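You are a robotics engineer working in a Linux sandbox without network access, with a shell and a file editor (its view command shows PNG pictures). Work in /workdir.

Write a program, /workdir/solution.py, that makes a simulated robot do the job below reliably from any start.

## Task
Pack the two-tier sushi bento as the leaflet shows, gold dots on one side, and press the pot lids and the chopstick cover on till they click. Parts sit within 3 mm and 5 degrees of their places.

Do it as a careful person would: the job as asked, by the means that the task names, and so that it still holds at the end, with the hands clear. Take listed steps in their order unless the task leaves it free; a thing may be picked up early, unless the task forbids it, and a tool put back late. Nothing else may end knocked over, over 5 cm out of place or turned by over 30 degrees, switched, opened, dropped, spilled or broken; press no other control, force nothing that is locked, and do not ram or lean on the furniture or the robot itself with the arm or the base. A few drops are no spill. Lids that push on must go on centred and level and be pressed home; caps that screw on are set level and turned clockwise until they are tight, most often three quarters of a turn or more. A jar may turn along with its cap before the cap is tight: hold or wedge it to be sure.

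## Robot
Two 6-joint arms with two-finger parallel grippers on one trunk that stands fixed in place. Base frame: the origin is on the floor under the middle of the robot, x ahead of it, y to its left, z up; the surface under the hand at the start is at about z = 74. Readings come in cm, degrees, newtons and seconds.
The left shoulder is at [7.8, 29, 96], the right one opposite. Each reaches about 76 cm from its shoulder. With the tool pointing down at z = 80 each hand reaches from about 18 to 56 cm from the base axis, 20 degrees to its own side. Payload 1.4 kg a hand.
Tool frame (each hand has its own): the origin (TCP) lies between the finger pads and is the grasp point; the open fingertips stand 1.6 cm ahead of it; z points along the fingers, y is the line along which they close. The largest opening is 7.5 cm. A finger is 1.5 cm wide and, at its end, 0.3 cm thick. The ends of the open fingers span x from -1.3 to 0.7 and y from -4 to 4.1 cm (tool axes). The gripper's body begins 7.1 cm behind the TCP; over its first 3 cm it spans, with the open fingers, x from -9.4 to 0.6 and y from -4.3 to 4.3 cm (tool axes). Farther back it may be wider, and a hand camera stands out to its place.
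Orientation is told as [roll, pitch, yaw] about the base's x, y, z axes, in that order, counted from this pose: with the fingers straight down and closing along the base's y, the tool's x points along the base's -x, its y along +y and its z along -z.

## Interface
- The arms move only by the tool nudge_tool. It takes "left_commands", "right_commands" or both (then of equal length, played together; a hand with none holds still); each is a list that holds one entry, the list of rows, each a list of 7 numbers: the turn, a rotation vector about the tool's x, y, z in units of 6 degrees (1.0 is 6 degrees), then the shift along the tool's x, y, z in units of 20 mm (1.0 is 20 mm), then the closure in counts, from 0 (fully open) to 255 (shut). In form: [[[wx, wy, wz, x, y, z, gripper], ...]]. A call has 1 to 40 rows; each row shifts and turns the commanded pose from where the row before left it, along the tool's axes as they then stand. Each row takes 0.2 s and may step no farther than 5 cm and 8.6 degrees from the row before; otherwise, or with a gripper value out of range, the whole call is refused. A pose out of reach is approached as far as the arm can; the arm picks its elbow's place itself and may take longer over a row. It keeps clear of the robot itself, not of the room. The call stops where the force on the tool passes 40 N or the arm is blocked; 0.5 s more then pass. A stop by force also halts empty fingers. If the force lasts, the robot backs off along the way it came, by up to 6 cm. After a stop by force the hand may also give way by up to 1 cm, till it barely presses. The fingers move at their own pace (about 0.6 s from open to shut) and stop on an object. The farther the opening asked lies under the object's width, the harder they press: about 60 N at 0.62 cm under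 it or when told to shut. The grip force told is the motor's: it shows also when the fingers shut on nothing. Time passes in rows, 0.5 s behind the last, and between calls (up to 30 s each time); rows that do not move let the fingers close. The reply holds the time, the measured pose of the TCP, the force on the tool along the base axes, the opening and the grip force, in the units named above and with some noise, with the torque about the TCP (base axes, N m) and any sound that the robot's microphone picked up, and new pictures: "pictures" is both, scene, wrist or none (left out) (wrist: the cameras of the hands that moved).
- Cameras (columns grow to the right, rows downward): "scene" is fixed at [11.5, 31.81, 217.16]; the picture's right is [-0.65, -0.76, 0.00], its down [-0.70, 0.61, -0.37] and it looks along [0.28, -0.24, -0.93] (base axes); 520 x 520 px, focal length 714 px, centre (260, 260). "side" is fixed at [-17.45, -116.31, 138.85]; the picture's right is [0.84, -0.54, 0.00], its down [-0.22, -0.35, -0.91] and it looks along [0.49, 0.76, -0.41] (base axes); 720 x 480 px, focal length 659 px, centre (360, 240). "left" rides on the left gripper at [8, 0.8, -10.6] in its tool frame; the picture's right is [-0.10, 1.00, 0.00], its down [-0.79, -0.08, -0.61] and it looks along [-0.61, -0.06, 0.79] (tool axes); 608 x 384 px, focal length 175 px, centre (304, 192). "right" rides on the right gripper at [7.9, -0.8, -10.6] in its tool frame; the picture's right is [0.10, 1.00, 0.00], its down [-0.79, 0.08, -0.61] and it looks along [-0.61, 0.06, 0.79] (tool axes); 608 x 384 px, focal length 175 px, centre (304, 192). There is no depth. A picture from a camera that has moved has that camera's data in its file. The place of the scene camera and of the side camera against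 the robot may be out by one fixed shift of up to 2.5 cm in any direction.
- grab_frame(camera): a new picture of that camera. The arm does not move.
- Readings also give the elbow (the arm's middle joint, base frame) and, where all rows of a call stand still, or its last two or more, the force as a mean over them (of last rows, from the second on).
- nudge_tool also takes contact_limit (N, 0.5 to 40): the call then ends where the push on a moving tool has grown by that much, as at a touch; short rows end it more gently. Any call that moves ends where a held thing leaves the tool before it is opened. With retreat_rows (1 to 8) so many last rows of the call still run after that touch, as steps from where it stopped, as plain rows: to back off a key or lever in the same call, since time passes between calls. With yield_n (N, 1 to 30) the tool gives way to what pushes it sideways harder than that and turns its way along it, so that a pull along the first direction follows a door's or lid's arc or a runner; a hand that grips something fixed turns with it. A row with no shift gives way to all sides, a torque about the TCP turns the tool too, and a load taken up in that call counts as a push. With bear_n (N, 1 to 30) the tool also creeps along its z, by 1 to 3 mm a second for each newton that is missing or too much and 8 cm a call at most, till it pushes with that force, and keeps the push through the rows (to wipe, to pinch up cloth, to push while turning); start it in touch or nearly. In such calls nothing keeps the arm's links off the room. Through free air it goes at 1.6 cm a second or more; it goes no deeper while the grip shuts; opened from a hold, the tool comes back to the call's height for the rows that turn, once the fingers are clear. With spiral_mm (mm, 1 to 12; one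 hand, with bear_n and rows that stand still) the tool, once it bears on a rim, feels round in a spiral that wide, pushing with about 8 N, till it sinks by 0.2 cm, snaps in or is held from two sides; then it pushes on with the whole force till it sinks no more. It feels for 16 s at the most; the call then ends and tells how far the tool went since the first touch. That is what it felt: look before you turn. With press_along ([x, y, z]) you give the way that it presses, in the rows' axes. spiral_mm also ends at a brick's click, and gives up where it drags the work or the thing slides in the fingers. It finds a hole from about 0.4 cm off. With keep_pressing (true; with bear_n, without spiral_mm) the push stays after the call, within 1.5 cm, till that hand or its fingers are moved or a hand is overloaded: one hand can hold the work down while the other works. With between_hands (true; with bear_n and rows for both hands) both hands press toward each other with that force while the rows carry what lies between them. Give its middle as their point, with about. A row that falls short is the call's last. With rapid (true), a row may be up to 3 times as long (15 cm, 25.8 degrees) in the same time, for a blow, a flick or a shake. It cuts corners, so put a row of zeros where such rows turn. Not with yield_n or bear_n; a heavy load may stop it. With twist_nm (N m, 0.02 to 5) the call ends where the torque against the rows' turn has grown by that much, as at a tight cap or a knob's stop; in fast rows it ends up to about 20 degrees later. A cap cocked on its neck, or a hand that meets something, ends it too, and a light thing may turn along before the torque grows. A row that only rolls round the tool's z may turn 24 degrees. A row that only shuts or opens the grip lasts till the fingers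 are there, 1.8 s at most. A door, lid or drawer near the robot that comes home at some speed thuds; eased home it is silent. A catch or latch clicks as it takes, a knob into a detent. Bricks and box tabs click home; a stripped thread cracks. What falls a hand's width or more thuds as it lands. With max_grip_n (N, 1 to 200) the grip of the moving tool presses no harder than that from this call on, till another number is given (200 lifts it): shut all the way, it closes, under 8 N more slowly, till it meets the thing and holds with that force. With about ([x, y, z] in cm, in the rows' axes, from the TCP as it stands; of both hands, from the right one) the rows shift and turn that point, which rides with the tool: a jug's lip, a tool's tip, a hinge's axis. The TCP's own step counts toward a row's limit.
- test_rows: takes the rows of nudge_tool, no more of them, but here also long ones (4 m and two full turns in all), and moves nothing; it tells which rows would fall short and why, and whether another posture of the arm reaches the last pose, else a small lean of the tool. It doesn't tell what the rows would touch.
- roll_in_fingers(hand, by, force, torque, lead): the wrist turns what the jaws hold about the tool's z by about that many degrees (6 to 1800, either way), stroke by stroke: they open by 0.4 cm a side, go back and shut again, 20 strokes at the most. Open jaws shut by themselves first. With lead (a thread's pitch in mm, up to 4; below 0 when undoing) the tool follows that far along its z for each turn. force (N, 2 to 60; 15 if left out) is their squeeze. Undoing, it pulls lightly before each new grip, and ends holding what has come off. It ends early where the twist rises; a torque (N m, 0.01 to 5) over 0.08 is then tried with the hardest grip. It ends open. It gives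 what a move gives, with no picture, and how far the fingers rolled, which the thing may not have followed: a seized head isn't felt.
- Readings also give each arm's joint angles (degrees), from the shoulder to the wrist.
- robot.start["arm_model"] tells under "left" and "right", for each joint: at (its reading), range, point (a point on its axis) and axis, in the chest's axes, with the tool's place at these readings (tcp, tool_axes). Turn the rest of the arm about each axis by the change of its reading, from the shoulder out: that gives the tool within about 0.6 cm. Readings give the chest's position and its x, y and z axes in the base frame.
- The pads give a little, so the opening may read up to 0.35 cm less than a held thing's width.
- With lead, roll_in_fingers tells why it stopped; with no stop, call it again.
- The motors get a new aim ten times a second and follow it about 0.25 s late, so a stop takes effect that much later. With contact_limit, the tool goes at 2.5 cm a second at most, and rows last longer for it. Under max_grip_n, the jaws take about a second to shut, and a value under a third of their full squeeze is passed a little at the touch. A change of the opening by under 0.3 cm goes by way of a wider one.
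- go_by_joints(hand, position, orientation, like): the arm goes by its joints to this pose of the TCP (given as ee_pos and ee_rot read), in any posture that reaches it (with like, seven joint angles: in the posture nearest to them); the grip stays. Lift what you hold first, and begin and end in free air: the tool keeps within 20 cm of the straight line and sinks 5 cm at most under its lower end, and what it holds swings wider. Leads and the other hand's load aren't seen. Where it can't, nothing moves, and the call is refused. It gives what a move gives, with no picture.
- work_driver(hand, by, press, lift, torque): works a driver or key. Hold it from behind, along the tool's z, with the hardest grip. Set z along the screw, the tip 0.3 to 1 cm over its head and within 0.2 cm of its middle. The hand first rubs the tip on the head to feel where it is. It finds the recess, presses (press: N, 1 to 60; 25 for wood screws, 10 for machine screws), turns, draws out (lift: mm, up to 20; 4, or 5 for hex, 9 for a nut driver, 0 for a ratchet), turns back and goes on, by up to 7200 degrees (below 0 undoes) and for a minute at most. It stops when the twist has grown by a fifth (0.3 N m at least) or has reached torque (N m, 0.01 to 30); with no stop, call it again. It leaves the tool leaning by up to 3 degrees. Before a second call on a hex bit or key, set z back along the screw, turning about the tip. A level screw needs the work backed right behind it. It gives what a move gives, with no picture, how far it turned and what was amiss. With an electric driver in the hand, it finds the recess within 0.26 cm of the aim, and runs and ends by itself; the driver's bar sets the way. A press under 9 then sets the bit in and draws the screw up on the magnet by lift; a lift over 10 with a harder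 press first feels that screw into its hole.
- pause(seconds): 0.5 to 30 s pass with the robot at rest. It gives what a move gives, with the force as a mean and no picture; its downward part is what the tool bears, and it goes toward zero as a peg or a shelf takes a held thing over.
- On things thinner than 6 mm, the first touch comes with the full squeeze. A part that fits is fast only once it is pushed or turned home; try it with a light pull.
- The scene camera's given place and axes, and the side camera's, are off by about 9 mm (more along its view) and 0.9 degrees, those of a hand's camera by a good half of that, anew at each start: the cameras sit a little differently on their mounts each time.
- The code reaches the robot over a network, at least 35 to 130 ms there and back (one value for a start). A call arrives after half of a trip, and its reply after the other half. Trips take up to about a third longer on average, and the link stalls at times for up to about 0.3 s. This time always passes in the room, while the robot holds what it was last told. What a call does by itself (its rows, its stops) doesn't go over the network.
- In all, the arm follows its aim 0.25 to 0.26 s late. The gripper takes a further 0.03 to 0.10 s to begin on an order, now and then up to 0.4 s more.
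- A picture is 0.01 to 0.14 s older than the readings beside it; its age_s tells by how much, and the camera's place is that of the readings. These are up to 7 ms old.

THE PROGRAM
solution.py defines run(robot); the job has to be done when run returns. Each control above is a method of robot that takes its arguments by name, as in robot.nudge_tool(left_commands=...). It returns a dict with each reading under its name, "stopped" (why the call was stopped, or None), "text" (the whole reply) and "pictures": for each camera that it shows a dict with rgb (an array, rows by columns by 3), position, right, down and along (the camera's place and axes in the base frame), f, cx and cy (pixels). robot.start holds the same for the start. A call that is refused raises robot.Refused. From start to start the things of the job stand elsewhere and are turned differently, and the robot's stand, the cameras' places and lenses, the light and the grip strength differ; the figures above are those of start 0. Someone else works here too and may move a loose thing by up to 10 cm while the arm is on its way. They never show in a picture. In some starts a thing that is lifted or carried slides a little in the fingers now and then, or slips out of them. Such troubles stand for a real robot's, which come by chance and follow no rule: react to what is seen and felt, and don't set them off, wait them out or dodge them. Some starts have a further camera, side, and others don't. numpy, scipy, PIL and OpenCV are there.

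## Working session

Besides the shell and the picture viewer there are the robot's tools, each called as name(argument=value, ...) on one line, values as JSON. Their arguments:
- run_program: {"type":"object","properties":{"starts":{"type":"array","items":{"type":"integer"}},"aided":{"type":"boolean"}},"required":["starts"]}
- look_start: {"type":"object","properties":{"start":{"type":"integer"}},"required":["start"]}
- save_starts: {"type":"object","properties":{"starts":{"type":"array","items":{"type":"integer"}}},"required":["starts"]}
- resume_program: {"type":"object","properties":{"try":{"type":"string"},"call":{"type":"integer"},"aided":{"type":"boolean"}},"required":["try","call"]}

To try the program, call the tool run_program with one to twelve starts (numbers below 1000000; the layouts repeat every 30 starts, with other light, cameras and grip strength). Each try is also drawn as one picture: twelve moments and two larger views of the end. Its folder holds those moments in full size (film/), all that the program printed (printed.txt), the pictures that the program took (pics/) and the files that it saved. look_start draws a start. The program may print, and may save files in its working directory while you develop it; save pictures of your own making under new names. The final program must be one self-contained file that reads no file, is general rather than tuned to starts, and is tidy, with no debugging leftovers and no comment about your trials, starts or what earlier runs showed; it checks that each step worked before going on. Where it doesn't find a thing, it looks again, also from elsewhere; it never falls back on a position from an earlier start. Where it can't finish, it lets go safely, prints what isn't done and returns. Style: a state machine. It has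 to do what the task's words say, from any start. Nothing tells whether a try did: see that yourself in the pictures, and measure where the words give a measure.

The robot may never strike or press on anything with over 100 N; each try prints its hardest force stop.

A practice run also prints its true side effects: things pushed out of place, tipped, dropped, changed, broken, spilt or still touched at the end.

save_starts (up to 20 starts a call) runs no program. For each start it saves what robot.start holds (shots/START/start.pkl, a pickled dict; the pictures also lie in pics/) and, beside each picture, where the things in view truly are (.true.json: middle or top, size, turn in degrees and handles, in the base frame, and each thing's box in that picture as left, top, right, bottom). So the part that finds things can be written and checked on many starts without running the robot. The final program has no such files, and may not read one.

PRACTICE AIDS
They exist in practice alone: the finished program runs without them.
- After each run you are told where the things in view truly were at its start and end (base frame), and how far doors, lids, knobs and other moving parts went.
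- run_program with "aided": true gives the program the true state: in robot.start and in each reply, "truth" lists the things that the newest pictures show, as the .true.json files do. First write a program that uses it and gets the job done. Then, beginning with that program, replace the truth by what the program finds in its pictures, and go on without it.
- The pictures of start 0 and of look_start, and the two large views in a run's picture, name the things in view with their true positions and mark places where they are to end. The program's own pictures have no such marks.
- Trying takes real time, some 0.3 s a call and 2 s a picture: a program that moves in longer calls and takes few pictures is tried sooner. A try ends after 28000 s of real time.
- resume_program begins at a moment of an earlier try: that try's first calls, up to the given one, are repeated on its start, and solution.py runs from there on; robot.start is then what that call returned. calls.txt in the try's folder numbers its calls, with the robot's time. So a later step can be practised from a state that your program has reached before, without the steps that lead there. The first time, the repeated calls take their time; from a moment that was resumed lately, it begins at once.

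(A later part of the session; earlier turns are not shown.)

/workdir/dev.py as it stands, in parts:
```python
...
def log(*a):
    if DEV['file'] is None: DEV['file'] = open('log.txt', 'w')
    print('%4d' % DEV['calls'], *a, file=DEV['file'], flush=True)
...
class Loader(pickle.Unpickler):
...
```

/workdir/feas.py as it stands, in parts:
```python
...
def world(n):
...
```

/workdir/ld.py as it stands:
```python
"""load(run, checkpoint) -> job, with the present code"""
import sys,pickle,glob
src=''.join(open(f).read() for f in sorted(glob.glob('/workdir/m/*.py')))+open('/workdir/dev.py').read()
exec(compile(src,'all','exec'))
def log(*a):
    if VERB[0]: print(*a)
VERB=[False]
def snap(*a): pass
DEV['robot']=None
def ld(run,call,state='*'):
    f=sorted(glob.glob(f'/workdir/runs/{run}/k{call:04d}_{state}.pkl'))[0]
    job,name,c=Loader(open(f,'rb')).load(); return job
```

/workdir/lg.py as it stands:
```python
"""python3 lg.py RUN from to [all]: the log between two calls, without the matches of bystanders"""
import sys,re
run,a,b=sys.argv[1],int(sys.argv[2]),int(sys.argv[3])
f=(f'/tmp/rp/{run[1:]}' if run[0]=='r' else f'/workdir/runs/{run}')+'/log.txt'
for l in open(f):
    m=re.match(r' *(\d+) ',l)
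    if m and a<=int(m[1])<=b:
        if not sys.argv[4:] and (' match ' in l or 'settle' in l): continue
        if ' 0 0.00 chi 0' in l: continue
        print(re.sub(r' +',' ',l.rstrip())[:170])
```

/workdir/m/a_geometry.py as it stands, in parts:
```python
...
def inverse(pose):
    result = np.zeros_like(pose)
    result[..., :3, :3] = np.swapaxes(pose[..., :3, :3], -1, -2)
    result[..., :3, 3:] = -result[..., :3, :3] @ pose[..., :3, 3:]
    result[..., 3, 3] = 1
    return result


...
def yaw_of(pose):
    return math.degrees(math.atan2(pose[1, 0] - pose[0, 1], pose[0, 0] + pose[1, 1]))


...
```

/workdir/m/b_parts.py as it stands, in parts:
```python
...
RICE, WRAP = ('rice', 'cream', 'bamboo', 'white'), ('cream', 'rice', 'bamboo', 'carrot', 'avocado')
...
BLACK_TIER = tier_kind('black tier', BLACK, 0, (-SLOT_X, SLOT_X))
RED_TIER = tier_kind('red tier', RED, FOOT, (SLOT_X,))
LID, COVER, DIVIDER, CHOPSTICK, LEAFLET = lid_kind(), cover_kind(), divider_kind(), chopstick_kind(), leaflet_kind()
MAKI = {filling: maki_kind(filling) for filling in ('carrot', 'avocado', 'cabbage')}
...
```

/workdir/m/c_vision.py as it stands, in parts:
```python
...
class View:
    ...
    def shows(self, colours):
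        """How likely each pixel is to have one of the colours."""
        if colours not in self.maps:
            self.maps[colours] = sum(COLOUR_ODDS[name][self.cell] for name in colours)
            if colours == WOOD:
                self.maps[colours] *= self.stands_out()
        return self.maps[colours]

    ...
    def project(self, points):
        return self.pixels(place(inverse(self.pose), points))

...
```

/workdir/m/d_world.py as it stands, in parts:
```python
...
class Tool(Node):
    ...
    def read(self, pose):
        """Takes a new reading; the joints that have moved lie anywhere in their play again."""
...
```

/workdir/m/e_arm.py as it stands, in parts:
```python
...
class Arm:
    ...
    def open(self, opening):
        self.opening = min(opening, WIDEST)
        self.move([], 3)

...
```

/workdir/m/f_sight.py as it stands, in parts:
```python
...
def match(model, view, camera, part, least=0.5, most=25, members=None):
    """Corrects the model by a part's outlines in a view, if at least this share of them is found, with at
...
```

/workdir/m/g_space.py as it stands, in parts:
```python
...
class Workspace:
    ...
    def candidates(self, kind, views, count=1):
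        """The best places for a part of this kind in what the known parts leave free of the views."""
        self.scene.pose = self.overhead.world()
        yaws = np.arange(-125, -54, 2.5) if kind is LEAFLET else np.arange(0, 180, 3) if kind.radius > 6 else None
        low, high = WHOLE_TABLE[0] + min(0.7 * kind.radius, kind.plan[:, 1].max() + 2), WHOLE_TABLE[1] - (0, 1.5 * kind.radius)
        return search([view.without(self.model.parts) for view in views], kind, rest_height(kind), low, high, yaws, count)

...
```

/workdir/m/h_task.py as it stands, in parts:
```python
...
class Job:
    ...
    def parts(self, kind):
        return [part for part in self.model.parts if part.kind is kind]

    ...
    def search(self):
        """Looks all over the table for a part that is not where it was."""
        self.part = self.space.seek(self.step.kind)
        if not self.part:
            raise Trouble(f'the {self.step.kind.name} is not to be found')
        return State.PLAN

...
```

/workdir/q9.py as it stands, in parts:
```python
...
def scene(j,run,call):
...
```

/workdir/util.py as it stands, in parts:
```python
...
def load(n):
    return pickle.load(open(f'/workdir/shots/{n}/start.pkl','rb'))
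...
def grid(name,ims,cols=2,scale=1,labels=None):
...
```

View /workdir/v/a.png

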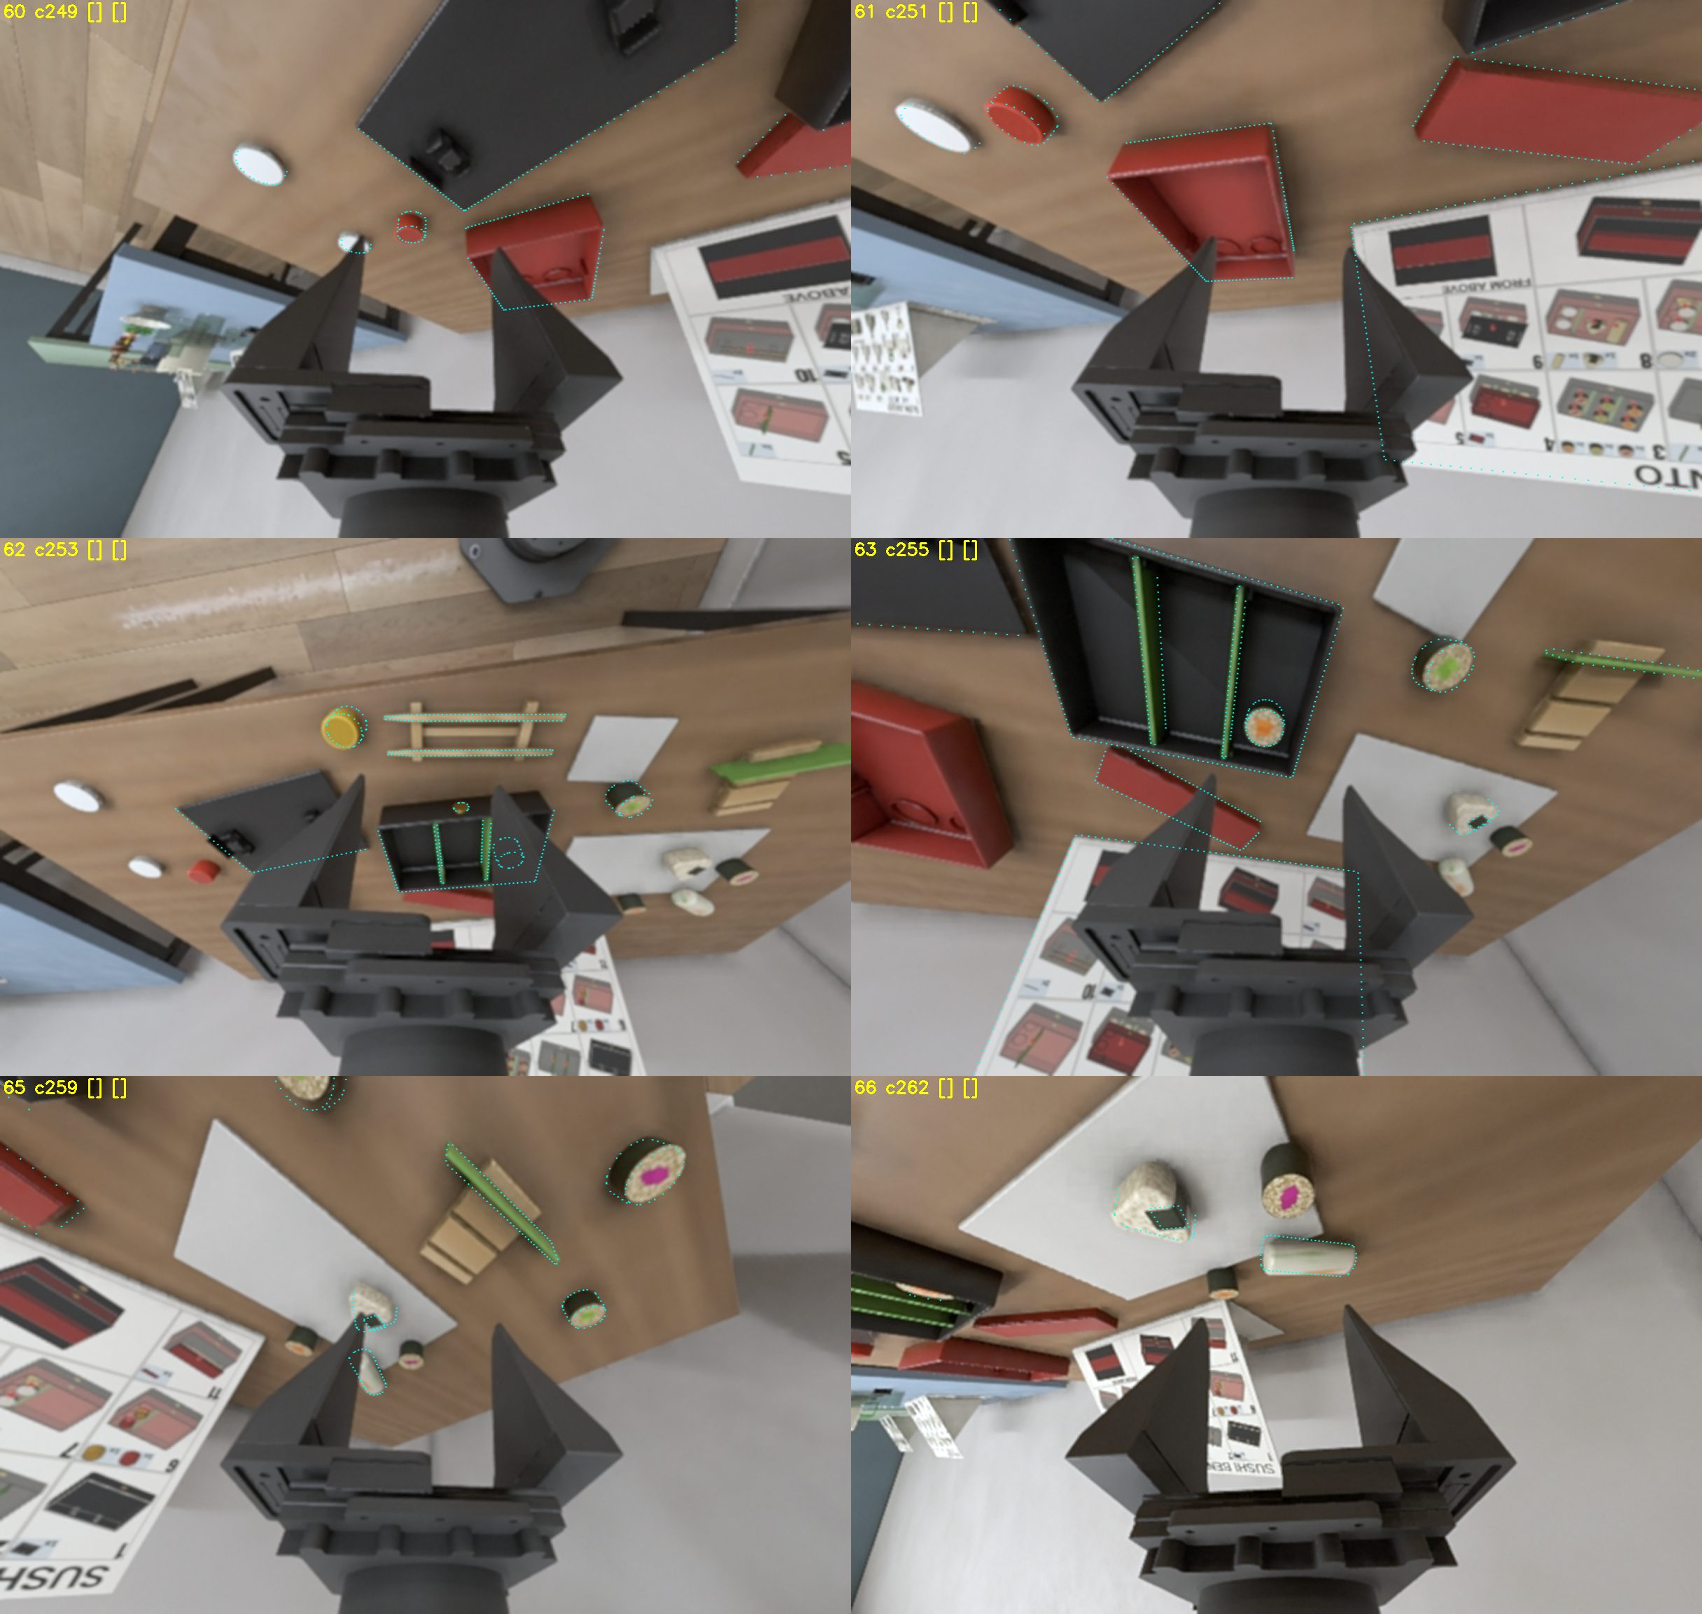

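```bash
cd /workdir && export OMP_NUM_THREADS=1 && cat > /tmp/t2.py <<'EOF'
from q9 import *
import util
run='032_start24'; j=ld(run,241,'SEARCH'); scene(j,run,246); sp=j.space
for k in MAKI.values():
    print(k.name,[np.array(h) for h in sp.candidates(k,[sp.scene],3)])
v=sp.scene
ims=[]
for P in ((66.2,-3.1,77),(58.3,9,77.2),(30.4,7.7,76.6),(38.8,18.2,76.6)):
    u=v.project(np.array([P]))[0].round().astype(int)
    sl=np.s_[u[1]-15:u[1]+15,u[0]-15:u[0]+15]
    ims.append(np.clip(v.rgb[sl],0,255).astype(np.uint8))
    for c in (('carrot',),('cabbage',),RICE,('nori',)):
        ims.append((np.repeat(v.shows(c)[sl][...,None],3,2)*255).astype(np.uint8))
util.grid('a',ims,5,8)
EOF
python /tmp/t2.py; sed -n 1,148p m/c_vision.py
```

```text
carrot maki [array([ 0.13, 66.79, -3.29,  0.  ]), array([  0.01,  29.17, -45.09,   0.  ]), array([ 0.  , 58.43,  9.03,  0.  ])]
avocado maki [array([ 0.  , 39.07, -0.21,  0.  ]), array([ 0.  , 38.85,  3.75,  0.  ]), array([  0.  ,  29.39, -45.09,   0.  ])]
cabbage maki [array([ 0.11, 58.65,  9.03,  0.  ]), array([ 0.  , 66.57, -3.07,  0.  ]), array([ 0.  , 52.49,  0.23,  0.  ])]


# -------------------------------------------------------------------------------------- colours

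# For each colour, in a picture balanced to white paper and to the table's brightness: the mean and
# the spread of log brightness, of log red over green and of log green over blue, and how common it is.
COLOURS = {
    'table': (4.65, 0.22, 0.23, 0.35, 0.05, 0.06, 30),
    'sheen': (4.88, 0.12, 0.10, 0.13, 0.04, 0.05, 3),
    'black': (3.60, 0.02, -0.01, 0.45, 0.05, 0.05, 5),
    'glare': (4.50, 0.0, -0.01, 0.35, 0.035, 0.035, 1),
    'red': (4.70, 0.98, 0.12, 0.35, 0.20, 0.09, 4),
    'chilli': (4.80, 1.10, 0.32, 0.30, 0.10, 0.05, 1.5),
    'pink': (5.00, 0.52, 0.03, 0.25, 0.16, 0.05, 0.5),
    'green': (4.35, -0.27, 0.78, 0.35, 0.09, 0.17, 1),
    'nori': (3.78, -0.01, 0.18, 0.30, 0.08, 0.09, 0.5),
    'rice': (5.18, 0.10, 0.23, 0.16, 0.045, 0.06, 1),
    'cream': (5.25, 0.02, 0.11, 0.20, 0.04, 0.04, 1),
    'white': (5.22, 0.0, 0.0, 0.24, 0.025, 0.025, 5),
    'gold': (4.85, 0.27, 0.92, 0.35, 0.09, 0.22, 0.5),
    'bamboo': (5.15, 0.19, 0.33, 0.20, 0.045, 0.07, 1),
    'carrot': (5.28, 0.50, 0.70, 0.17, 0.12, 0.20, 0.3),
    'avocado': (5.13, -0.21, 0.72, 0.16, 0.08, 0.22, 0.3),
    'cabbage': (5.15, 0.95, -0.66, 0.18, 0.30, 0.24, 0.3),
}
TABLE_LEVEL, SHADES = 85.0, 64


def tones(rgb):
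    logs = np.log(rgb + 10.0)
    return np.stack([logs.max(-1), logs[..., 0] - logs[..., 1], logs[..., 1] - logs[..., 2]], -1)


def colour_tables():
    """For each cell of a grid over the square roots of r, g and b: how likely each colour is, and how
    well the cell fits each colour if that may lie in shade."""
    levels = ((np.arange(SHADES) + 0.5) * 18 / SHADES) ** 2
    grid = tones(np.stack(np.meshgrid(levels, levels, levels, indexing='ij'), -1).reshape(-1, 3))
    odds, fits = {}, {}
    for name, (*mean, light, red, blue, share) in COLOURS.items():
        sigma = np.array([light, red, blue])
        odds[name] = share / sigma.prod() * (1 + (((grid - mean) / sigma) ** 2).sum(1) / 8) ** -5.5
        shade = np.clip(grid[:, :1] - mean[0], -1.1, 0)
        shaded = tones(np.maximum(np.exp(mean[0] - np.array([0, mean[1], mean[1] + mean[2]])
                                         - max(0, -mean[1], -mean[1] - mean[2])) - 10, 0) * np.exp(1.1 * shade))
        fits[name] = np.exp(-(((grid - shaded) / (sigma + [0, 0.03, 0.03])) ** 2).sum(1) / 6).astype(np.float32)
    total = sum(odds.values()) + 0.5
    return {name: (value / total).astype(np.float32) for name, value in odds.items()}, fits


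COLOUR_ODDS, COLOUR_FITS = colour_tables()


def colour_gain(pictures):
    """The gains that make a camera show white things grey and the table at its usual brightness."""
    pixels = np.vstack([cv2.blur(picture['rgb'], (3, 3))[::3, ::3].reshape(-1, 3) for picture in pictures])
    pixels = pixels[pixels.max(1) < 245].astype(np.float32)
    cast, bins = np.log((pixels[:, :2] + 1) / (pixels[:, 1:] + 1)), np.arange(-0.12, 0.2, 0.005)
    counts = np.histogram2d(*cast.T, bins, weights=pixels[:, 1] ** 4)[0]
    red, blue = bins[list(np.unravel_index(cv2.GaussianBlur(counts, (0, 0), 2).argmax(), counts.shape))] + 0.0025
    gain = np.exp([-red, 0, blue])
    table = np.abs(tones(pixels * gain)[:, 1:] - COLOURS['table'][1:3]).max(1) < 0.06
    return (gain * TABLE_LEVEL / np.median(pixels[table & (pixels[:, 1] > 30), 1])).astype(np.float32)


def balanced(rgb, gain):
    """The picture with these gains; a channel that is overexposed is at least as bright as the others."""
    result = rgb.astype(np.float32) * gain
    return np.where(rgb > 248, result.max(2, keepdims=True), result)


def sample(image, pixels, outside=0.0):
    pixels = np.clip(pixels, -1000, 5000).astype(np.float32)
    return cv2.remap(image, pixels[..., 0], pixels[..., 1], cv2.INTER_LINEAR, borderValue=outside)


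class View:
    """A picture. pose is where its camera was; clear is 1 where the gripper is not in the way."""

    def __init__(self, picture, gain, pose):
        self.rgb = cv2.GaussianBlur(balanced(picture['rgb'], gain), (0, 0), 0.5)
        self.focal = picture['f']
        self.centre = np.array([picture['cx'], picture['cy']]) - 0.5
        self.pose = pose
        self.clear = np.zeros(self.rgb.shape[:2], np.float32)
        self.clear[2:-2, 2:-2] = 1
        shade = np.minimum(np.sqrt(self.rgb) * (SHADES / 18), SHADES - 1).astype(np.int32)
        self.cell = (shade[..., 0] * SHADES + shade[..., 1]) * SHADES + shade[..., 2]
        self.maps = {}

    def shows(self, colours):
        """How likely each pixel is to have one of the colours."""
        if colours not in self.maps:
            self.maps[colours] = sum(COLOUR_ODDS[name][self.cell] for name in colours)
            if colours == WOOD:
                self.maps[colours] *= self.stands_out()
        return self.maps[colours]

    def may_show(self, colours):
        """Like shows, but also for the colours in shade."""
        if ('shaded', colours) not in self.maps:
            fits = [0.6 * COLOUR_FITS[name][self.cell] for name in colours if name in COLOUR_FITS]
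            self.maps['shaded', colours] = np.max(fits + [self.shows(colours)], 0)
        return self.maps['shaded', colours]

    def yellowness(self):
        return np.log(np.clip(self.rgb @ np.float32([0.5, 1, -0.5]), 0, None) + 10)

    def stands_out(self):
        """How much yellower and lighter than its surroundings a narrow thing is at each pixel."""
        window = np.ones((27, 27) if self.focal < 400 else (11, 11), np.uint8)
        return np.clip(cv2.morphologyEx(self.yellowness(), cv2.MORPH_TOPHAT, window) * 5 - 0.5, 0, 1)

    def pixels(self, points):
        """The pixels of points given in the camera's frame."""
        return points[..., :2] / np.maximum(points[..., 2:], 1e-3) * self.focal + self.centre

    def project(self, points):
        return self.pixels(place(inverse(self.pose), points))

    def without(self, parts):
        """The view with these parts hidden."""
        view = copy.copy(self)
        view.clear = self.clear.copy()
        for part in parts:
            view.hide(place(part.world(), part.kind.body.corners), 4 if part.kind is LEAFLET else 0)
        return view

    def hide(self, points, grow):
        """Marks the hull of these points as hidden, as far as it lies before the camera."""
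        points = place(inverse(self.pose), points)
        if points[:, 2].max() > 2:
            self.cover(np.c_[points[:, :2], np.maximum(points[:, 2], 1)], grow)

    def cover(self, points, grow):
        """Marks the hull of these points, given in the camera's frame, as hidden."""
        hull = cv2.convexHull(np.clip(self.pixels(points), -3000, 3000).round().astype(np.int32))
        cv2.fillConvexPoly(self.clear, hull, 0)
        cv2.polylines(self.clear, [hull], True, 0, 2 * grow + 1)


# ------------------------------------------------------------------------------ fitting outlines

Fit = namedtuple('Fit', 'step information seen share')
EDGE_NOISE = 0.6


def outline_points(view, outline, relative):
```

View /workdir/v/a.png

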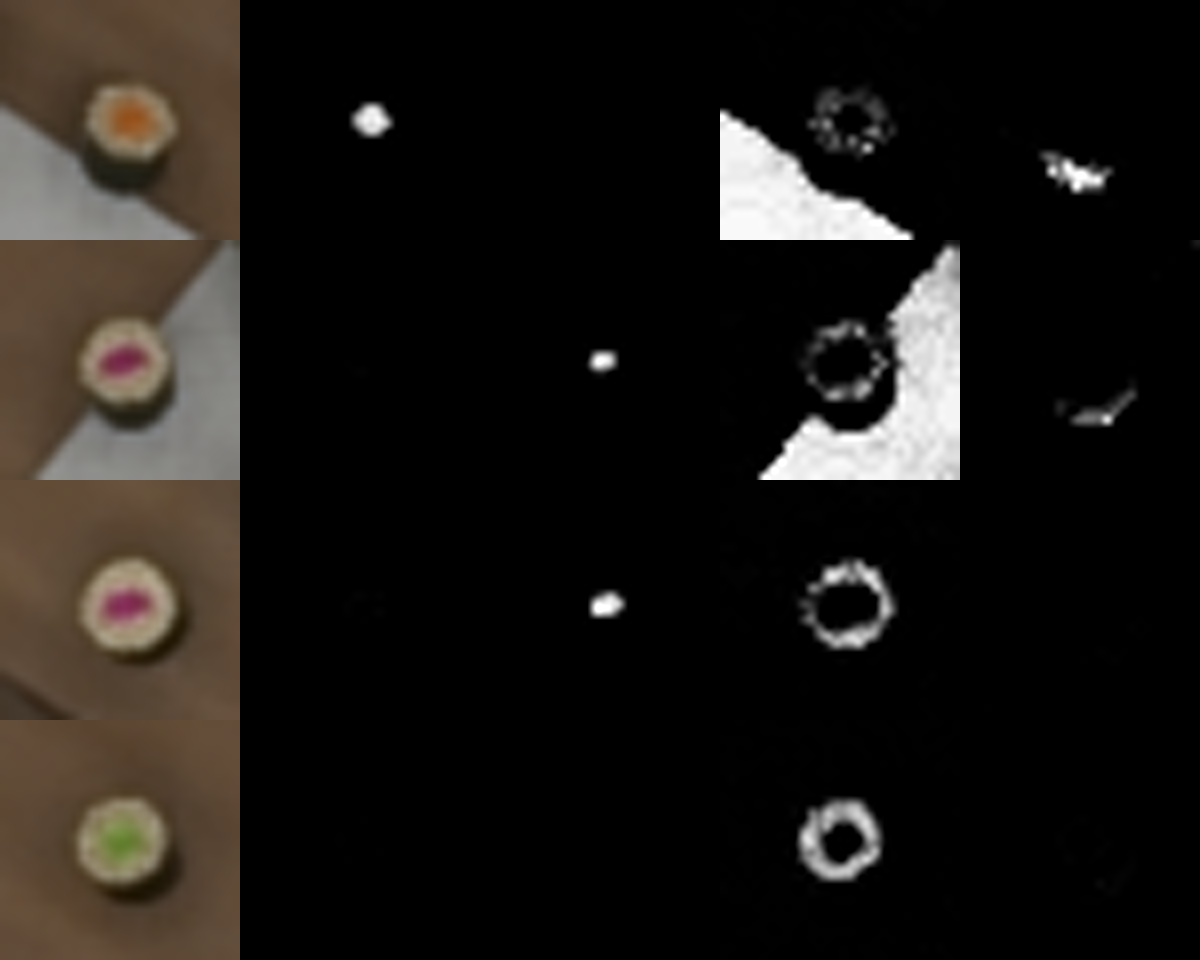

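```bash
cd /workdir && python lg.py 032_start19 255 410 | grep -v 'descend\|route\|rise\|TRUTH black' | cut -c1-150 | head -110
```

```text
 255 move carrot maki left 6.7 None [ -0.39 0. 2.26 0. -39.79 0. ]
 255 STATE APPROACH 20 carrot maki real 348
 256 swing left 25 [-50.49 55.55 52.15 38.26 -15.74 -18.03] lead [ 0.33 -0.05 -0.08]
 257 ends 0 0.1 1.79 1.80 1.82/1.65
 257 ends 1 -2.5 1.67 1.10 1.24/1.46
 257 snap 62 ['carrot maki'] [True]
 257 TRUTH carrot maki [ 0.06 -0.04 0.04] yaw 0.0 lean 0.6/0
 264 ends 0 -2.8 0.54 0.54 0.54/1.02
 264 snap 63 ['carrot maki'] [True]
 264 TRUTH carrot maki [ 0.1 -0.05 0.03] yaw 0.0 lean 0.6/0
 269 STATE GRASP 20 carrot maki real 359
 270 snap 64 ['carrot maki'] [None]
 270 TRUTH carrot maki [ 0.11 -0.04 0.03] yaw -0.0 lean 0.6/0
 272 width 3.51 3.6 5.7 [-0.09 0.06 0.06 -0.21 -0.33 0.18]
 275 snap 65 ['carrot maki'] [True]
 275 TRUTH carrot maki [-0.06 -0.05 0.04] yaw -0.0 lean 0.9/1
 275 in hand [ 0.09 -0.03 -0.06 -0.04 0.32 -0.05]
 275 STATE LAY_ASIDE 20 carrot maki real 366
 277 REPLY stopped in row 11 (left hand): the held thing left the tool; the commanded pose is now the measured one [] {'stopped in row 11 (left hand)'
 277 TROUBLE the left arm stopped: stopped in row 11 (left hand): the held thing left the tool; the commanded pose is now the measured one
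 277 STATE RECOVER 20 carrot maki real 369
 279 swing left 29 [ 0.12 -24.49 65.42 79.37 -0.49 -0.11] lead [-0.44 0.08 0.26]
 280 swing right 37 [43.57 45.03 64.4 67.72 -2.26 -6.87] lead [0.04 0.16 0.18]
 281 snap 66 ['carrot maki'] [False]
 281 TRUTH carrot maki [-3.99 7.02 -0.2 ] yaw 0.0 lean 0.0/90
 282 swing right 9 [43.42 49.4 56.53 71.12 -2.26 -6.71] lead [0.01 0.12 0.17]
 283 snap 67 ['carrot maki'] [False]
 283 TRUTH carrot maki [-3.99 7.02 -0.2 ] yaw 0.0 lean 0.0/90
 284 swing right 37 [-84.57 -20.41 104.37 84.94 -0.35 -0.23] lead [-0.08 0.24 -0.39]
 285 swing left 23 [-84.91 -19.83 104.29 85.04 0.4 0.01] lead [-0.17 0.25 -0.26]
 286 STATE CHOOSE 20 carrot maki real 386
 286 STATE LOCATE 20 carrot maki real 386
 287 swing left 32 [-18.67 55.88 47.38 43.61 -0.75 1.15] lead [-0.03 -0.03 -0.48]
 288 snap 68 ['carrot maki'] [True]
 288 TRUTH carrot maki [0.26 0.08 0.03] yaw -0.0 lean 1.2/0
 288 STATE PLAN 20 carrot maki real 390
 289 swing left 32 [-85.31 -20.19 104.8 85.1 0.34 0.21] lead [ 0.01 0.03 -0.14]
 290 move carrot maki left 3.7 None [ -0.33 0. 2.3 0. -32.83 0. ]
 290 STATE APPROACH 20 carrot maki real 395
 291 swing left 33 [-19.64 65.82 35.04 48.12 4.49 8.25] lead [-0.34 0.17 -0.76]
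 292 snap 69 ['carrot maki'] [True]
 292 TRUTH carrot maki [0.31 0.12 0.03] yaw 0.0 lean 1.2/0
 296 snap 70 ['carrot maki'] [True]
 296 TRUTH carrot maki [0.36 0.11 0.02] yaw 0.0 lean 1.0/0
 303 STATE GRASP 20 carrot maki real 405
 304 snap 71 ['carrot maki'] [True]
 304 TRUTH carrot maki [0.35 0.11 0.04] yaw 0.0 lean 0.9/0
 306 width 3.49 3.6 7.1 [-0.2 -0.06 -0.06 0.03 -0.05 -0.02]
 309 snap 72 ['carrot maki'] [True]
 309 TRUTH carrot maki [0.44 0.12 0.13] yaw 0.0 lean 1.7/0
 309 in hand [ 0.14 -0.02 0.02 0.2 -0.64 -0.06]
 309 STATE LAY_ASIDE 20 carrot maki real 411
 311 swing left 19 [-46.81 24.69 109.58 15.29 0.48 3.37] lead [-0.24 -0.08 -0.21]
 328 STATE LOCATE 20 carrot maki real 429
 329 swing left 29 [ 0.72 -24.87 64.67 80. -0.72 -0.36] lead [-0.04 -0.14 -0.15]
 331 swing right 40 [49.68 51.89 51.53 73.7 -2.05 -6.77] lead [-0.01 0.2 0.05]
 332 snap 73 ['carrot maki'] [True]
 332 TRUTH carrot maki [-0.22 -0.17 -0.03] yaw -0.0 lean 2.1/0
 332 STATE PLAN 20 carrot maki real 437
 332 move carrot maki right 0.4 black tier [ -0.16 0. 2.38 0. -14.92 0. ]
 332 STATE APPROACH 20 carrot maki real 437
 333 swing right 11 [51.5 31.78 92.27 36.77 -0.24 7.09] lead [-0.13 0.1 -0.18]
 334 snap 74 ['carrot maki'] [True]
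 334 TRUTH carrot maki [-0.25 -0.12 -0.13] yaw -0.0 lean 2.0/0
 337 snap 75 ['carrot maki'] [True]
 337 TRUTH carrot maki [-0.22 -0.09 -0.14] yaw 0.0 lean 2.1/0
 342 STATE GRASP 20 carrot maki real 445
 343 snap 76 ['carrot maki'] [True]
 343 TRUTH carrot maki [-0.2 -0.05 -0.16] yaw -0.0 lean 2.0/0
 344 width 3.46 3.6 6.5 [-0.03 0.01 -0.09 0.16 -0.24 -0.04]
 347 snap 77 ['carrot maki'] [True]
 347 TRUTH carrot maki [-0.18 -0.05 -0.1 ] yaw 0.0 lean 1.9/0
 347 in hand [ 0.02 0. 0.09 -0. 0.24 -0.01]
 347 STATE CARRY 20 carrot maki real 451
 349 swing right 16 [21.53 23.74 96.48 51.08 11.58 63.25] lead [ 0.02 -0.06 -0.26]
 349 STATE SET_DOWN 20 carrot maki real 455
 350 snap 78 ['carrot maki', 'black tier'] [True, True]
 350 TRUTH carrot maki [-0.15 0.09 -0.2 ] yaw -0.0 lean 0.6/2 rel [-0.24 0.3 -0.23]
 350 align 0.35: 0.10 5.76 0.6
 357 snap 79 ['carrot maki', 'black tier'] [True, True]
 357 TRUTH carrot maki [-0.17 0.04 -0.17] yaw 0.0 lean 0.6/2 rel [-0.22 0.26 -0.19]
 357 align 0.35: 0.08 2.29 0.7
 362 snap 80 ['carrot maki', 'black tier'] [True, True]
 362 TRUTH carrot maki [-0.07 0.12 -0.17] yaw 0.0 lean 0.4/1 rel [-0.1 0.24 -0.2 ]
 362 align 0.35: 0.05 0.38 0.3
 368 snap 81 ['carrot maki', 'black tier'] [True, True]
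 368 TRUTH carrot maki [-0.18 0.17 -0.22] yaw 0.0 lean 0.2/0 rel [-0.12 0.31 -0.26]
 368 seated? [ 0.08 -0.05 -0.27 -0.15 0.01 -0. ]
 368 shove 0.14 0.2
 376 snap 82 ['carrot maki', 'black tier'] [True, True]
 376 TRUTH carrot maki [-0.12 -0.04 -0. ] yaw 0.0 lean 0.3/0 rel [-0.04 0.07 -0.04]
 376 shove 0.09 0.2
 376 STATE RELEASE 20 carrot maki real 483
 381 STATE CHECK 20 carrot maki real 486
 382 swing right 21 [ 8.9 49.38 58.98 83.7 -0.77 -12.54] lead [ 0.04 0. -0.16]
 383 snap 83 ['black tier', 'carrot maki'] [True, True]
 383 TRUTH carrot maki [-0.04 -0.07 0.11] yaw 0.0 lean 2.0/0
 383 CHECK carrot maki [ 0.05 -0.14 0.05 -0.85 -1.66 0. ]
 383 flat [-0.02 0.12] 0.12 0.4
 383 TRUTH carrot maki [-0.05 -0.07 0.06] yaw -0.0 lean 0.5/0 rel [0.06 0.04 0.02]
 383 STATE CHOOSE 20 carrot maki real 489
 383 STATE SEARCH 20 carrot maki real 489
 384 swing right 28 [-84.39 -20.21 104.26 85.05 -0.28 -0.41] lead [-0.17 0.24 -0.38]
 385 swing left 23 [-85.03 -20.35 104.44 85.51 0.39 -0.07] lead [-0.11 -0.03 -0.34]
 387 swing left 23 [ -0.15 -24.97 64.48 80.79 0.1 0.18] lead [ 0.24 0.05 -0.05]
 388 swing right 18 [-61.11 43.01 51.43 81.93 -3.88 -4.19] lead [ 0. 0.17 -0.46]
 389 snap 84 [] []
 390 swing right 13 [-44.03 55.07 29.83 80.12 -3.49 -4.42] lead [ 0.25 0.19 -0.36]
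 391 snap 85 [] []
 392 swing right 15 [-24.86 51.79 40.3 61.79 -3.26 -4.79] lead [0.23 0.18 0.23]
```

```bash
cd /workdir && cat > sl.py <<'EOF'
import glob,re,pickle,sys
for d in sorted(glob.glob('/workdir/runs/0[2-9]*')):
    try: L=open(d+'/log.txt').read().split('\n')
    except: continue
    n=sum(' in hand ' in l for l in L)
    for i,l in enumerate(L):
        if 'REPLY' in l and 'left the tool' in l:
            st=[x for x in L[:i] if ' STATE ' in x][-1].split()
            name=' '.join(st[4:-2]); k=sum(' in hand ' in l for l in L[:i])
            after=[x for x in L[i:i+400] if 'TRUTH '+name in x][:1]
            print(d.split('/')[-1],l.split()[0],st[2],name,'lift',k,'of',n,re.search(r'row \d+',l)[0],'|',after and re.sub(' +',' ',after[0])[-62:], 'heard' in l and re.search("'heard': '[^']*'",l)[0])
EOF
python sl.py; for r in 028 029 031 032; do echo $r $(ls -d runs/${r}_* | wc -l); done
```

```text
022_start6 1053 CARRY red tier lift 16 of 28 row 8 | 1056 TRUTH red tier [ 0.2 -0.01 0.09] yaw 0.5 lean 0.3/0 False
028_start18 1570 PUT_BACK rice paper roll lift 23 of 23 row 3 |  TRUTH rice paper roll [-0.69 -0.11 0.69] yaw 11.3 lean 9.5/24 False
028_start4 1496 CARRY pot lid lift 23 of 31 row 13 | [] 'heard': 'thud'
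029_start21 2040 SET_DOWN rice ball lift 29 of 29 row 2 | 2044 TRUTH rice ball [ 2.51 -1.1 0.22] yaw -178.2 lean 3.3/0 False
029_start29 524 CARRY carrot maki lift 7 of 28 row 7 |  529 TRUTH carrot maki [ 1.86 -9.12 -0.3 ] yaw -0.0 lean 0.0/0 False
029_start9 517 CARRY avocado maki lift 6 of 30 row 7 |  520 TRUTH avocado maki [ 0.19 0.03 -0.18] yaw 0.0 lean 1.4/0 False
029_start9 1005 LAY_ASIDE chilli pot lift 15 of 30 row 11 | 1008 TRUTH chilli pot [-0.01 -0.72 -0.31] yaw 0.0 lean 0.9/0 'heard': 'thud'
029_start9 1661 CARRY lid lift 26 of 30 row 7 | 1664 TRUTH lid [ 0.02 -0.32 0.01] yaw -0.1 lean 0.2/0 False
032_start14 1396 RECOVER rice ball lift 23 of 28 row 22 | 1399 TRUTH rice ball [ 0.06 -0.24 -0.1 ] yaw -0.2 lean 1.0/0 'heard': 'thud'
032_start19 277 LAY_ASIDE carrot maki lift 4 of 6 row 11 |  281 TRUTH carrot maki [-3.99 7.02 -0.2 ] yaw 0.0 lean 0.0/90 False
032_start3 972 CARRY chilli pot lift 17 of 31 row 10 |  975 TRUTH chilli pot [ 0.45 -0.4 -0.2 ] yaw 0.0 lean 0.9/0 'heard': 'thud'
028 12
029 12
031 6
032 12
```

```bash
cd /workdir && ls runs/032_start3/film; cat acc.py | head -40; tail -3 runs/032_start3/calls.txt; cat runs/032_start3/printed.txt | head
```

```text
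00_0s.png
01_69s.png
02_189s.png
03_359s.png
04_584s.png
05_853s.png
06_1169s.png
07_1728s.png
08_1993s.png
09_2217s.png
10_2708s.png
11_3047s.png
import re,sys,numpy as np
D={}
for f in sys.argv[1:]:
    for l in open(f):
        m=re.match(r' *(\d+) +TRUTH (.*?) \[.*rel \[(.*)\]',l)
        if m: D.setdefault(m[2].split()[-1],[]).append([float(x) for x in m[3].split()])
for k,v in D.items():
    v=np.array(v); print(k,len(v),'xy',np.percentile(np.hypot(v[:,0],v[:,1]),[50,90,100]).round(2),'z',np.percentile(v[:,2],[5,50,95]).round(2))
1781 3038.8 s nudge_tool
1782 3039.6 s nudge_tool
1783 3047.3 s nudge_tool
```

```bash
cd /workdir && cat > fin.py <<'EOF'
"""last known true offsets (mm, deg) of the placed parts from their seats"""
import sys,glob,pickle,numpy as np
S={'carrot maki':('black',[(-6.5,2.8),(-6.5,-2.8)]),'avocado maki':('black',[(0,2.8),(0,-2.8)]),'cabbage maki':('black',[(6.5,2.8),(6.5,-2.8)]),
 'rice paper roll':('red',[(-6.3,0)]),'rice ball':('red',[(-.6,0)]),'chilli sauce pot':('red',[(6.5,2.8)]),'peanut sauce pot':('red',[(6.5,-2.8)])}
ALL={}
for d in sorted(glob.glob('/workdir/runs/%s*'%sys.argv[1]),key=lambda d:int(d.split('start')[1])):
    R=pickle.load(open(d+'/replies.pkl','rb')); last={}; ch=None
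    for n,a,o in R:
        T=o.get('truth'); 
        if not T or not o['pictures']: continue
        T=T['things'] if isinstance(T,dict) else T
        for t in T:
            if t['name'] in S:
                h=[x for x in T if x['name']==S[t['name']][0]+' bento tier']
                if not h: continue
                h=h[0]; y=np.radians(h['yaw']); v=np.array(t['centre'])-h['centre']; p=np.array([np.cos(y)*v[0]+np.sin(y)*v[1],-np.sin(y)*v[0]+np.cos(y)*v[1]])
                for k,s in enumerate(S[t['name']][1]):
                    if np.hypot(*(p-s))<1.5 and abs(v[2])<1: last.setdefault((t['name'],k),[]).append((*(p-s),(t['yaw']-h['yaw']+90)%180-90,t['tilt'],o['call']))
    out=[]
    for (n,k),v in sorted(last.items()):
        v=np.array(v[-1:]).mean(0); e=np.hypot(*v[:2])*10; ALL.setdefault(n.split()[-1],[]).append(v[:3])
        out.append('%s %.1f%s%s'%(n.split()[-1 if 'rice' in n else 0][:4],e,'/%d'%v[2] if 'rice' in n else '','!' if e>2.6 or ('rice' in n and abs(v[2])>4) else ''))
    print(d.split('_')[1],' '.join(out))
for n,v in ALL.items(): v=np.array(v); print(n,len(v),'mean',v.mean(0).round(2),'sd',v.std(0).round(2),'pct',np.percentile(np.hypot(v[:,0],v[:,1]),[50,90,100]).round(2))
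EOF
python fin.py 032; python fin.py 029
```

```text
start3 avoc 1.2 avoc 1.3 cabb 1.0 cabb 0.7 carr 1.4 carr 1.6 chil 1.0 pean 1.4 ball 0.6/0 roll 1.7/1
start5 avoc 1.1 avoc 1.5 cabb 1.3 cabb 0.5 carr 2.6! carr 1.3 chil 1.5 pean 1.2 ball 2.3/2 roll 1.5/0
start7 avoc 1.1 avoc 1.1 cabb 1.2 cabb 0.5 carr 0.5 carr 1.0 chil 0.5 pean 1.0 ball 1.5/1 roll 2.1/0
start8 avoc 1.0 avoc 1.0 cabb 2.0 cabb 1.3 carr 2.2 carr 1.3 chil 0.3 pean 1.7 ball 1.3/0 roll 1.8/0
start10 avoc 2.2 avoc 2.0 cabb 1.4 cabb 1.4 carr 2.2 carr 1.0 chil 0.0 pean 1.0 ball 1.4/0 roll 2.0/0
start14 avoc 0.1 avoc 1.1 cabb 1.0 cabb 1.9 carr 0.4 carr 1.0 chil 0.5 pean 1.8 ball 2.6/-2 roll 0.6/1
start19 carr 0.0
start20 avoc 2.2 avoc 1.0 cabb 1.0 cabb 0.3 carr 2.0 carr 1.0 chil 0.7 pean 1.7 ball 1.0/0 roll 1.8/1
start22 avoc 0.5 avoc 1.5 cabb 0.8 cabb 2.7! carr 1.5 carr 1.7 chil 0.9 pean 0.5 ball 0.4/-2 roll 1.4/1
start23 avoc 2.2 avoc 1.0 cabb 1.6 cabb 0.9 carr 0.3 carr 1.2 chil 1.1 pean 0.7 ball 1.5/0 roll 2.1/0
start24 carr 1.0
start26 avoc 1.9 avoc 1.5 cabb 1.5 cabb 2.0 carr 2.0 carr 1.4 chil 0.8 pean 1.5 ball 2.0/-1 roll 1.0/-1
maki 62 mean [0.01 0.01 0.81] sd [ 0.11  0.09 49.47] pct [0.12 0.22 0.27]
pot 20 mean [-0.02  0.04 19.05] sd [ 0.07  0.07 49.95] pct [0.1  0.17 0.18]
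ball 10 mean [-0.06 -0.09 -0.2 ] sd [0.1  0.05 1.17] pct [0.14 0.23 0.26]
roll 10 mean [ 0.02 -0.14  0.3 ] sd [0.05 0.07 0.64] pct [0.18 0.21 0.21]
start0 avoc 1.2 avoc 1.9 cabb 1.6 cabb 0.8 carr 1.2 carr 2.0 chil 0.8 pean 1.2 ball 1.5/0 roll 1.7/0
start6 avoc 1.0 avoc 1.2 cabb 2.2 cabb 1.8 carr 1.2 carr 0.6 chil 0.5 pean 0.3 ball 1.5/1 roll 0.6/0
start9 avoc 1.8 avoc 1.1 cabb 0.8 cabb 2.1 carr 1.5 carr 0.7 chil 0.7 pean 0.6 ball 0.3/0 roll 3.3/1!
start11 avoc 1.4 avoc 1.0 cabb 0.7 cabb 0.7 carr 2.3 carr 1.3 chil 1.6 pean 1.2 ball 1.3/-1 roll 1.8/0
start12 avoc 1.5 avoc 1.1 cabb 1.7 cabb 1.0 carr 1.9 carr 1.2 chil 1.2 pean 1.2 ball 1.5/0 roll 1.1/0
start16 avoc 1.0 avoc 1.0 cabb 0.3 cabb 1.7 carr 0.3 carr 1.0 chil 0.7 pean 0.7 roll 1.0/0
start17 avoc 2.2 avoc 0.1 cabb 2.3 cabb 1.0 carr 1.2 carr 0.9 chil 1.0 pean 1.2 ball 0.4/1 roll 1.6/0
start18 avoc 1.0 avoc 0.0 cabb 2.0 cabb 2.2 carr 2.0 carr 1.0 chil 1.0 pean 0.0
start21 avoc 1.2 avoc 0.5 cabb 1.5 cabb 1.5 carr 1.4 carr 1.2 chil 1.1 pean 0.8 roll 1.5/0
start25 avoc 2.9! avoc 1.7 cabb 0.6 cabb 0.9 carr 0.9 carr 0.5 chil 1.8 pean 1.9 roll 1.7/0
start27 
start29 avoc 1.4 avoc 1.0 cabb 1.4 cabb 1.0 carr 1.4 carr 2.8! chil 1.4 pean 1.0 roll 1.0/0
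maki 66 mean [0.04 0.01 1.21] sd [ 0.1   0.1  49.52] pct [0.12 0.21 0.29]
pot 22 mean [ 0.    0.05 -5.95] sd [6.000e-02 7.000e-02 6.527e+01] pct [0.1  0.16 0.19]
ball 6 mean [-0.04 -0.09  0.17] sd [0.04 0.05 0.69] pct [0.14 0.15 0.15]
roll 10 mean [ 0.04 -0.11  0.1 ] sd [0.05 0.11 0.3 ] pct [0.16 0.2  0.33]
```

```bash
cd /workdir && cat > ck2.py <<'EOF'
"""at each CHECK/INSPECT: the model's offset from the seat, and the true one (tier frame, mm)"""
import sys,glob,pickle,re,numpy as np
N={'carrot maki':'black','avocado maki':'black','cabbage maki':'black','rice paper roll':'red','rice ball':'red'}
ALL={}
for pre in sys.argv[1:]:
  for d in sorted(glob.glob('/workdir/runs/%s*'%pre),key=lambda d:int(d.split('start')[1])):
    L=open(d+'/log.txt').read().split('\n'); state=None
    R={o['call']:o for n,a,o in pickle.load(open(d+'/replies.pkl','rb'))}
    for i,l in enumerate(L):
        if ' STATE ' in l: state=l.split()[2]
        m=re.match(r' *(\d+) +flat \[(.*)\]',l)
        if not m: continue
        t=re.search(r'TRUTH (.*?) \[.*rel \[(.*)\]',L[i+1])
        if not t or t[1] not in N: continue
        T=R[int(m[1])].get('truth'); T=T['things'] if isinstance(T,dict) else T
        h=[x for x in T if x['name']==N[t[1]]+' bento tier'][0]; y=np.radians(h['yaw']); v=np.array(t[2].split(),float)
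        e=np.array([np.cos(y)*v[0]+np.sin(y)*v[1],-np.sin(y)*v[0]+np.cos(y)*v[1]]); est=np.array(m[2].split(),float)
        ALL.setdefault((t[1].split()[-1],state),[]).append((*est,*e))
for k,v in sorted(ALL.items()):
    v=np.array(v); print(k,len(v),'est mean',v[:,:2].mean(0).round(2),'sd',v[:,:2].std(0).round(2),'| model-truth mean',v[:,2:].mean(0).round(2),'sd',v[:,2:].std(0).round(2))
EOF
python ck2.py 029 032
```

```text
('ball', 'CHECK') 17 est mean [ 0.04 -0.02] sd [0.1  0.06] | model-truth mean [0.06 0.08] sd [0.04 0.04]
('ball', 'INSPECT') 16 est mean [ 0.02 -0.02] sd [0.08 0.06] | model-truth mean [0.07 0.08] sd [0.04 0.03]
('maki', 'CHECK') 172 est mean [0.04 0.06] sd [0.14 0.1 ] | model-truth mean [0.   0.04] sd [0.05 0.05]
('maki', 'INSPECT') 126 est mean [0.03 0.03] sd [0.09 0.07] | model-truth mean [0.01 0.02] sd [0.05 0.05]
('roll', 'CHECK') 25 est mean [ 0.02 -0.08] sd [0.14 0.09] | model-truth mean [-0.02  0.06] sd [0.04 0.07]
('roll', 'INSPECT') 16 est mean [ 0.   -0.06] sd [0.05 0.09] | model-truth mean [-0.03  0.07] sd [0.03 0.09]
```

```bash
cd /workdir && sed -i "s/'rice ball':'red'}/'rice ball':'red','chilli pot':'red','peanut pot':'red','red tier':'black','lid':'red'}/" ck2.py && python ck2.py 029 032; grep -n 'TRUTH rice ball' runs/032_start7/log.txt | tail -3
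```

```text
('ball', 'CHECK') 17 est mean [ 0.04 -0.02] sd [0.1  0.06] | model-truth mean [0.06 0.08] sd [0.04 0.04]
('ball', 'INSPECT') 16 est mean [ 0.02 -0.02] sd [0.08 0.06] | model-truth mean [0.07 0.08] sd [0.04 0.03]
('lid', 'CHECK') 16 est mean [-0.03  0.  ] sd [0.06 0.05] | model-truth mean [-0.08  0.01] sd [0.07 0.06]
('maki', 'CHECK') 172 est mean [0.04 0.06] sd [0.14 0.1 ] | model-truth mean [0.   0.04] sd [0.05 0.05]
('maki', 'INSPECT') 126 est mean [0.03 0.03] sd [0.09 0.07] | model-truth mean [0.01 0.02] sd [0.05 0.05]
('pot', 'CHECK') 42 est mean [-0.01  0.01] sd [0.07 0.07] | model-truth mean [0.01 0.03] sd [0.04 0.05]
('roll', 'CHECK') 25 est mean [ 0.02 -0.08] sd [0.14 0.09] | model-truth mean [-0.02  0.06] sd [0.04 0.07]
('roll', 'INSPECT') 16 est mean [ 0.   -0.06] sd [0.05 0.09] | model-truth mean [-0.03  0.07] sd [0.03 0.09]
('tier', 'CHECK') 21 est mean [ 0.   -0.02] sd [0.1  0.07] | model-truth mean [ 0.05 -0.05] sd [0.07 0.06]
4673:1563     TRUTH rice ball [ 0.02 -0.31  0.13] yaw -1.0 lean 0.4/0 rel [ 0.02 -0.07  0.02]
4692:1565     TRUTH rice ball [ 0.01 -0.33  0.13] yaw -1.0 lean 0.4/0
4695:1565     TRUTH rice ball [ 0.01 -0.33  0.13] yaw -1.0 lean 0.4/0 rel [ 0.03 -0.07  0.01]
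```

```bash
cd /workdir && cat > ch.py <<'EOF'
import sys,glob,pickle,numpy as np
for d in sorted(glob.glob('/workdir/runs/%s*'%sys.argv[1]),key=lambda d:int(d.split('start')[1])):
    R=pickle.load(open(d+'/replies.pkl','rb')); last={}; first=None
    for n,a,o in R:
        T=o.get('truth'); 
        if not T or not o['pictures']: continue
        T=T['things'] if isinstance(T,dict) else T
        h=[x for x in T if x['name']=='bento lid']; b=[x for x in T if x['name'] in('black bento tier','red bento tier')]
        for t in T:
            if 'chopstick' in t['name']:
                first=first or t
                if h and b and t['centre'][2]>83:
                    y=np.radians(b[0]['yaw']); v=np.array(t['centre'])-h[0]['centre']; p=np.array([np.cos(y)*v[0]+np.sin(y)*v[1],-np.sin(y)*v[0]+np.cos(y)*v[1]])
                    if abs(v[2])<1: last[p[1]>0]=(p.round(2).tolist(),round(v[2],1),(t['yaw']-b[0]['yaw']+90)%360-90,t['tilt'],o['call'])
    print(d.split('_')[1],first and first['yaw'],list(last.values()))
EOF
python ch.py 032; python ch.py 029
```

```text
start3 -92.0 [([0.01, -1.0], np.float64(0.7), 0.0, 0, 1782)]
start5 None []
start7 None []
start8 None []
start10 None []
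start14 None []
start19 None []
start20 None []
start22 None []
start23 None []
start24 None []
start26 None []
start0 None []
start6 None []
start9 None []
start11 None []
start12 None []
start16 None []
start17 None []
start18 None []
start21 None []
start25 None []
start27 None []
start29 None []
```

```bash
cd /workdir && export OMP_NUM_THREADS=1 && cat > /tmp/t3.py <<'EOF'
from ld import *
for d in sorted(glob.glob('/workdir/runs/032*')):
    f=glob.glob(d+'/k*_FINISH.pkl')
    j=Loader(open(f[0],'rb')).load()[0]
    if not all(j.placed): continue
    b=inverse(j.parts(BLACK_TIER)[0].world())
    print(d[-8:],[(str(p)[:5],round(yaw_of(b@p.world())),round(p.facing,1)) for p in j.placed if p.kind in (LID,CHOPSTICK,RED_TIER)], 'black facing', j.parts(BLACK_TIER)[0].facing)
EOF
python /tmp/t3.py; ls v | head -30
```

```text
_start10 [('red t', 0, np.float32(37.0)), ('lid', 0, 0.0), ('chops', 0, np.float64(49.9)), ('chops', 0, np.float64(8.0))] black facing 22.0
_start14 [('red t', 1, np.float32(23.0)), ('lid', 1, 0.0), ('chops', 1, np.float64(26.5)), ('chops', 1, np.float64(58.5))] black facing 20.691097
_start20 [('red t', 0, np.float32(20.0)), ('lid', -1, 0.0), ('chops', -1, np.float64(31.9)), ('chops', -1, np.float64(48.0))] black facing 18.0
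_start22 [('red t', -1, np.float32(42.0)), ('lid', -1, 0.0), ('chops', 0, np.float64(43.3)), ('chops', -1, np.float64(10.0))] black facing 29.0
_start23 [('red t', 0, np.float32(35.0)), ('lid', -1, 0.0), ('chops', -1, np.float64(51.9)), ('chops', -1, np.float64(48.5))] black facing 38.0
_start26 [('red t', -1, np.float32(31.0)), ('lid', 179, 0.0), ('chops', 180, np.float64(42.8)), ('chops', 180, np.float64(60.0))] black facing 27.443235
2_start3 [('red t', -1, np.float32(36.0)), ('lid', -1, 0.0), ('chops', -1, np.float64(34.6)), ('chops', -1, np.float64(35.0))] black facing 37.0
2_start5 [('red t', -1, np.float32(40.0)), ('lid', 179, 0.0), ('chops', 179, np.float64(36.0)), ('chops', 179, np.float64(72.8))] black facing 38.0
2_start7 [('red t', -1, np.float32(27.0)), ('lid', -1, 0.0), ('chops', -1, np.float64(34.0)), ('chops', -1, np.float64(41.0))] black facing 35.0
2_start8 [('red t', -1, np.float32(39.0)), ('lid', -1, 0.0), ('chops', -1, np.float64(28.0)), ('chops', -1, np.float64(32.0))] black facing 37.0
a.jpg
a.png
b.png
cal_005_19.pkl
cal_007_0.pkl
cal_007_12.pkl
cal_007_17.pkl
cal_007_24.pkl
cal_007_26.pkl
cal_007_28.pkl
cal_007_3.pkl
cal_007_7.pkl
cells.pkl
cellsreg.pkl
col.pkl
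dims.pkl
extra.pkl
fing.pkl
fit2.pkl
g_chop.png
g_cover.png
g_grip.png
g_lid.png
g_plid.png
g_pot.png
g_red.png
kin.pkl
kinp.pkl
leaf1.png
leafavg.png
```

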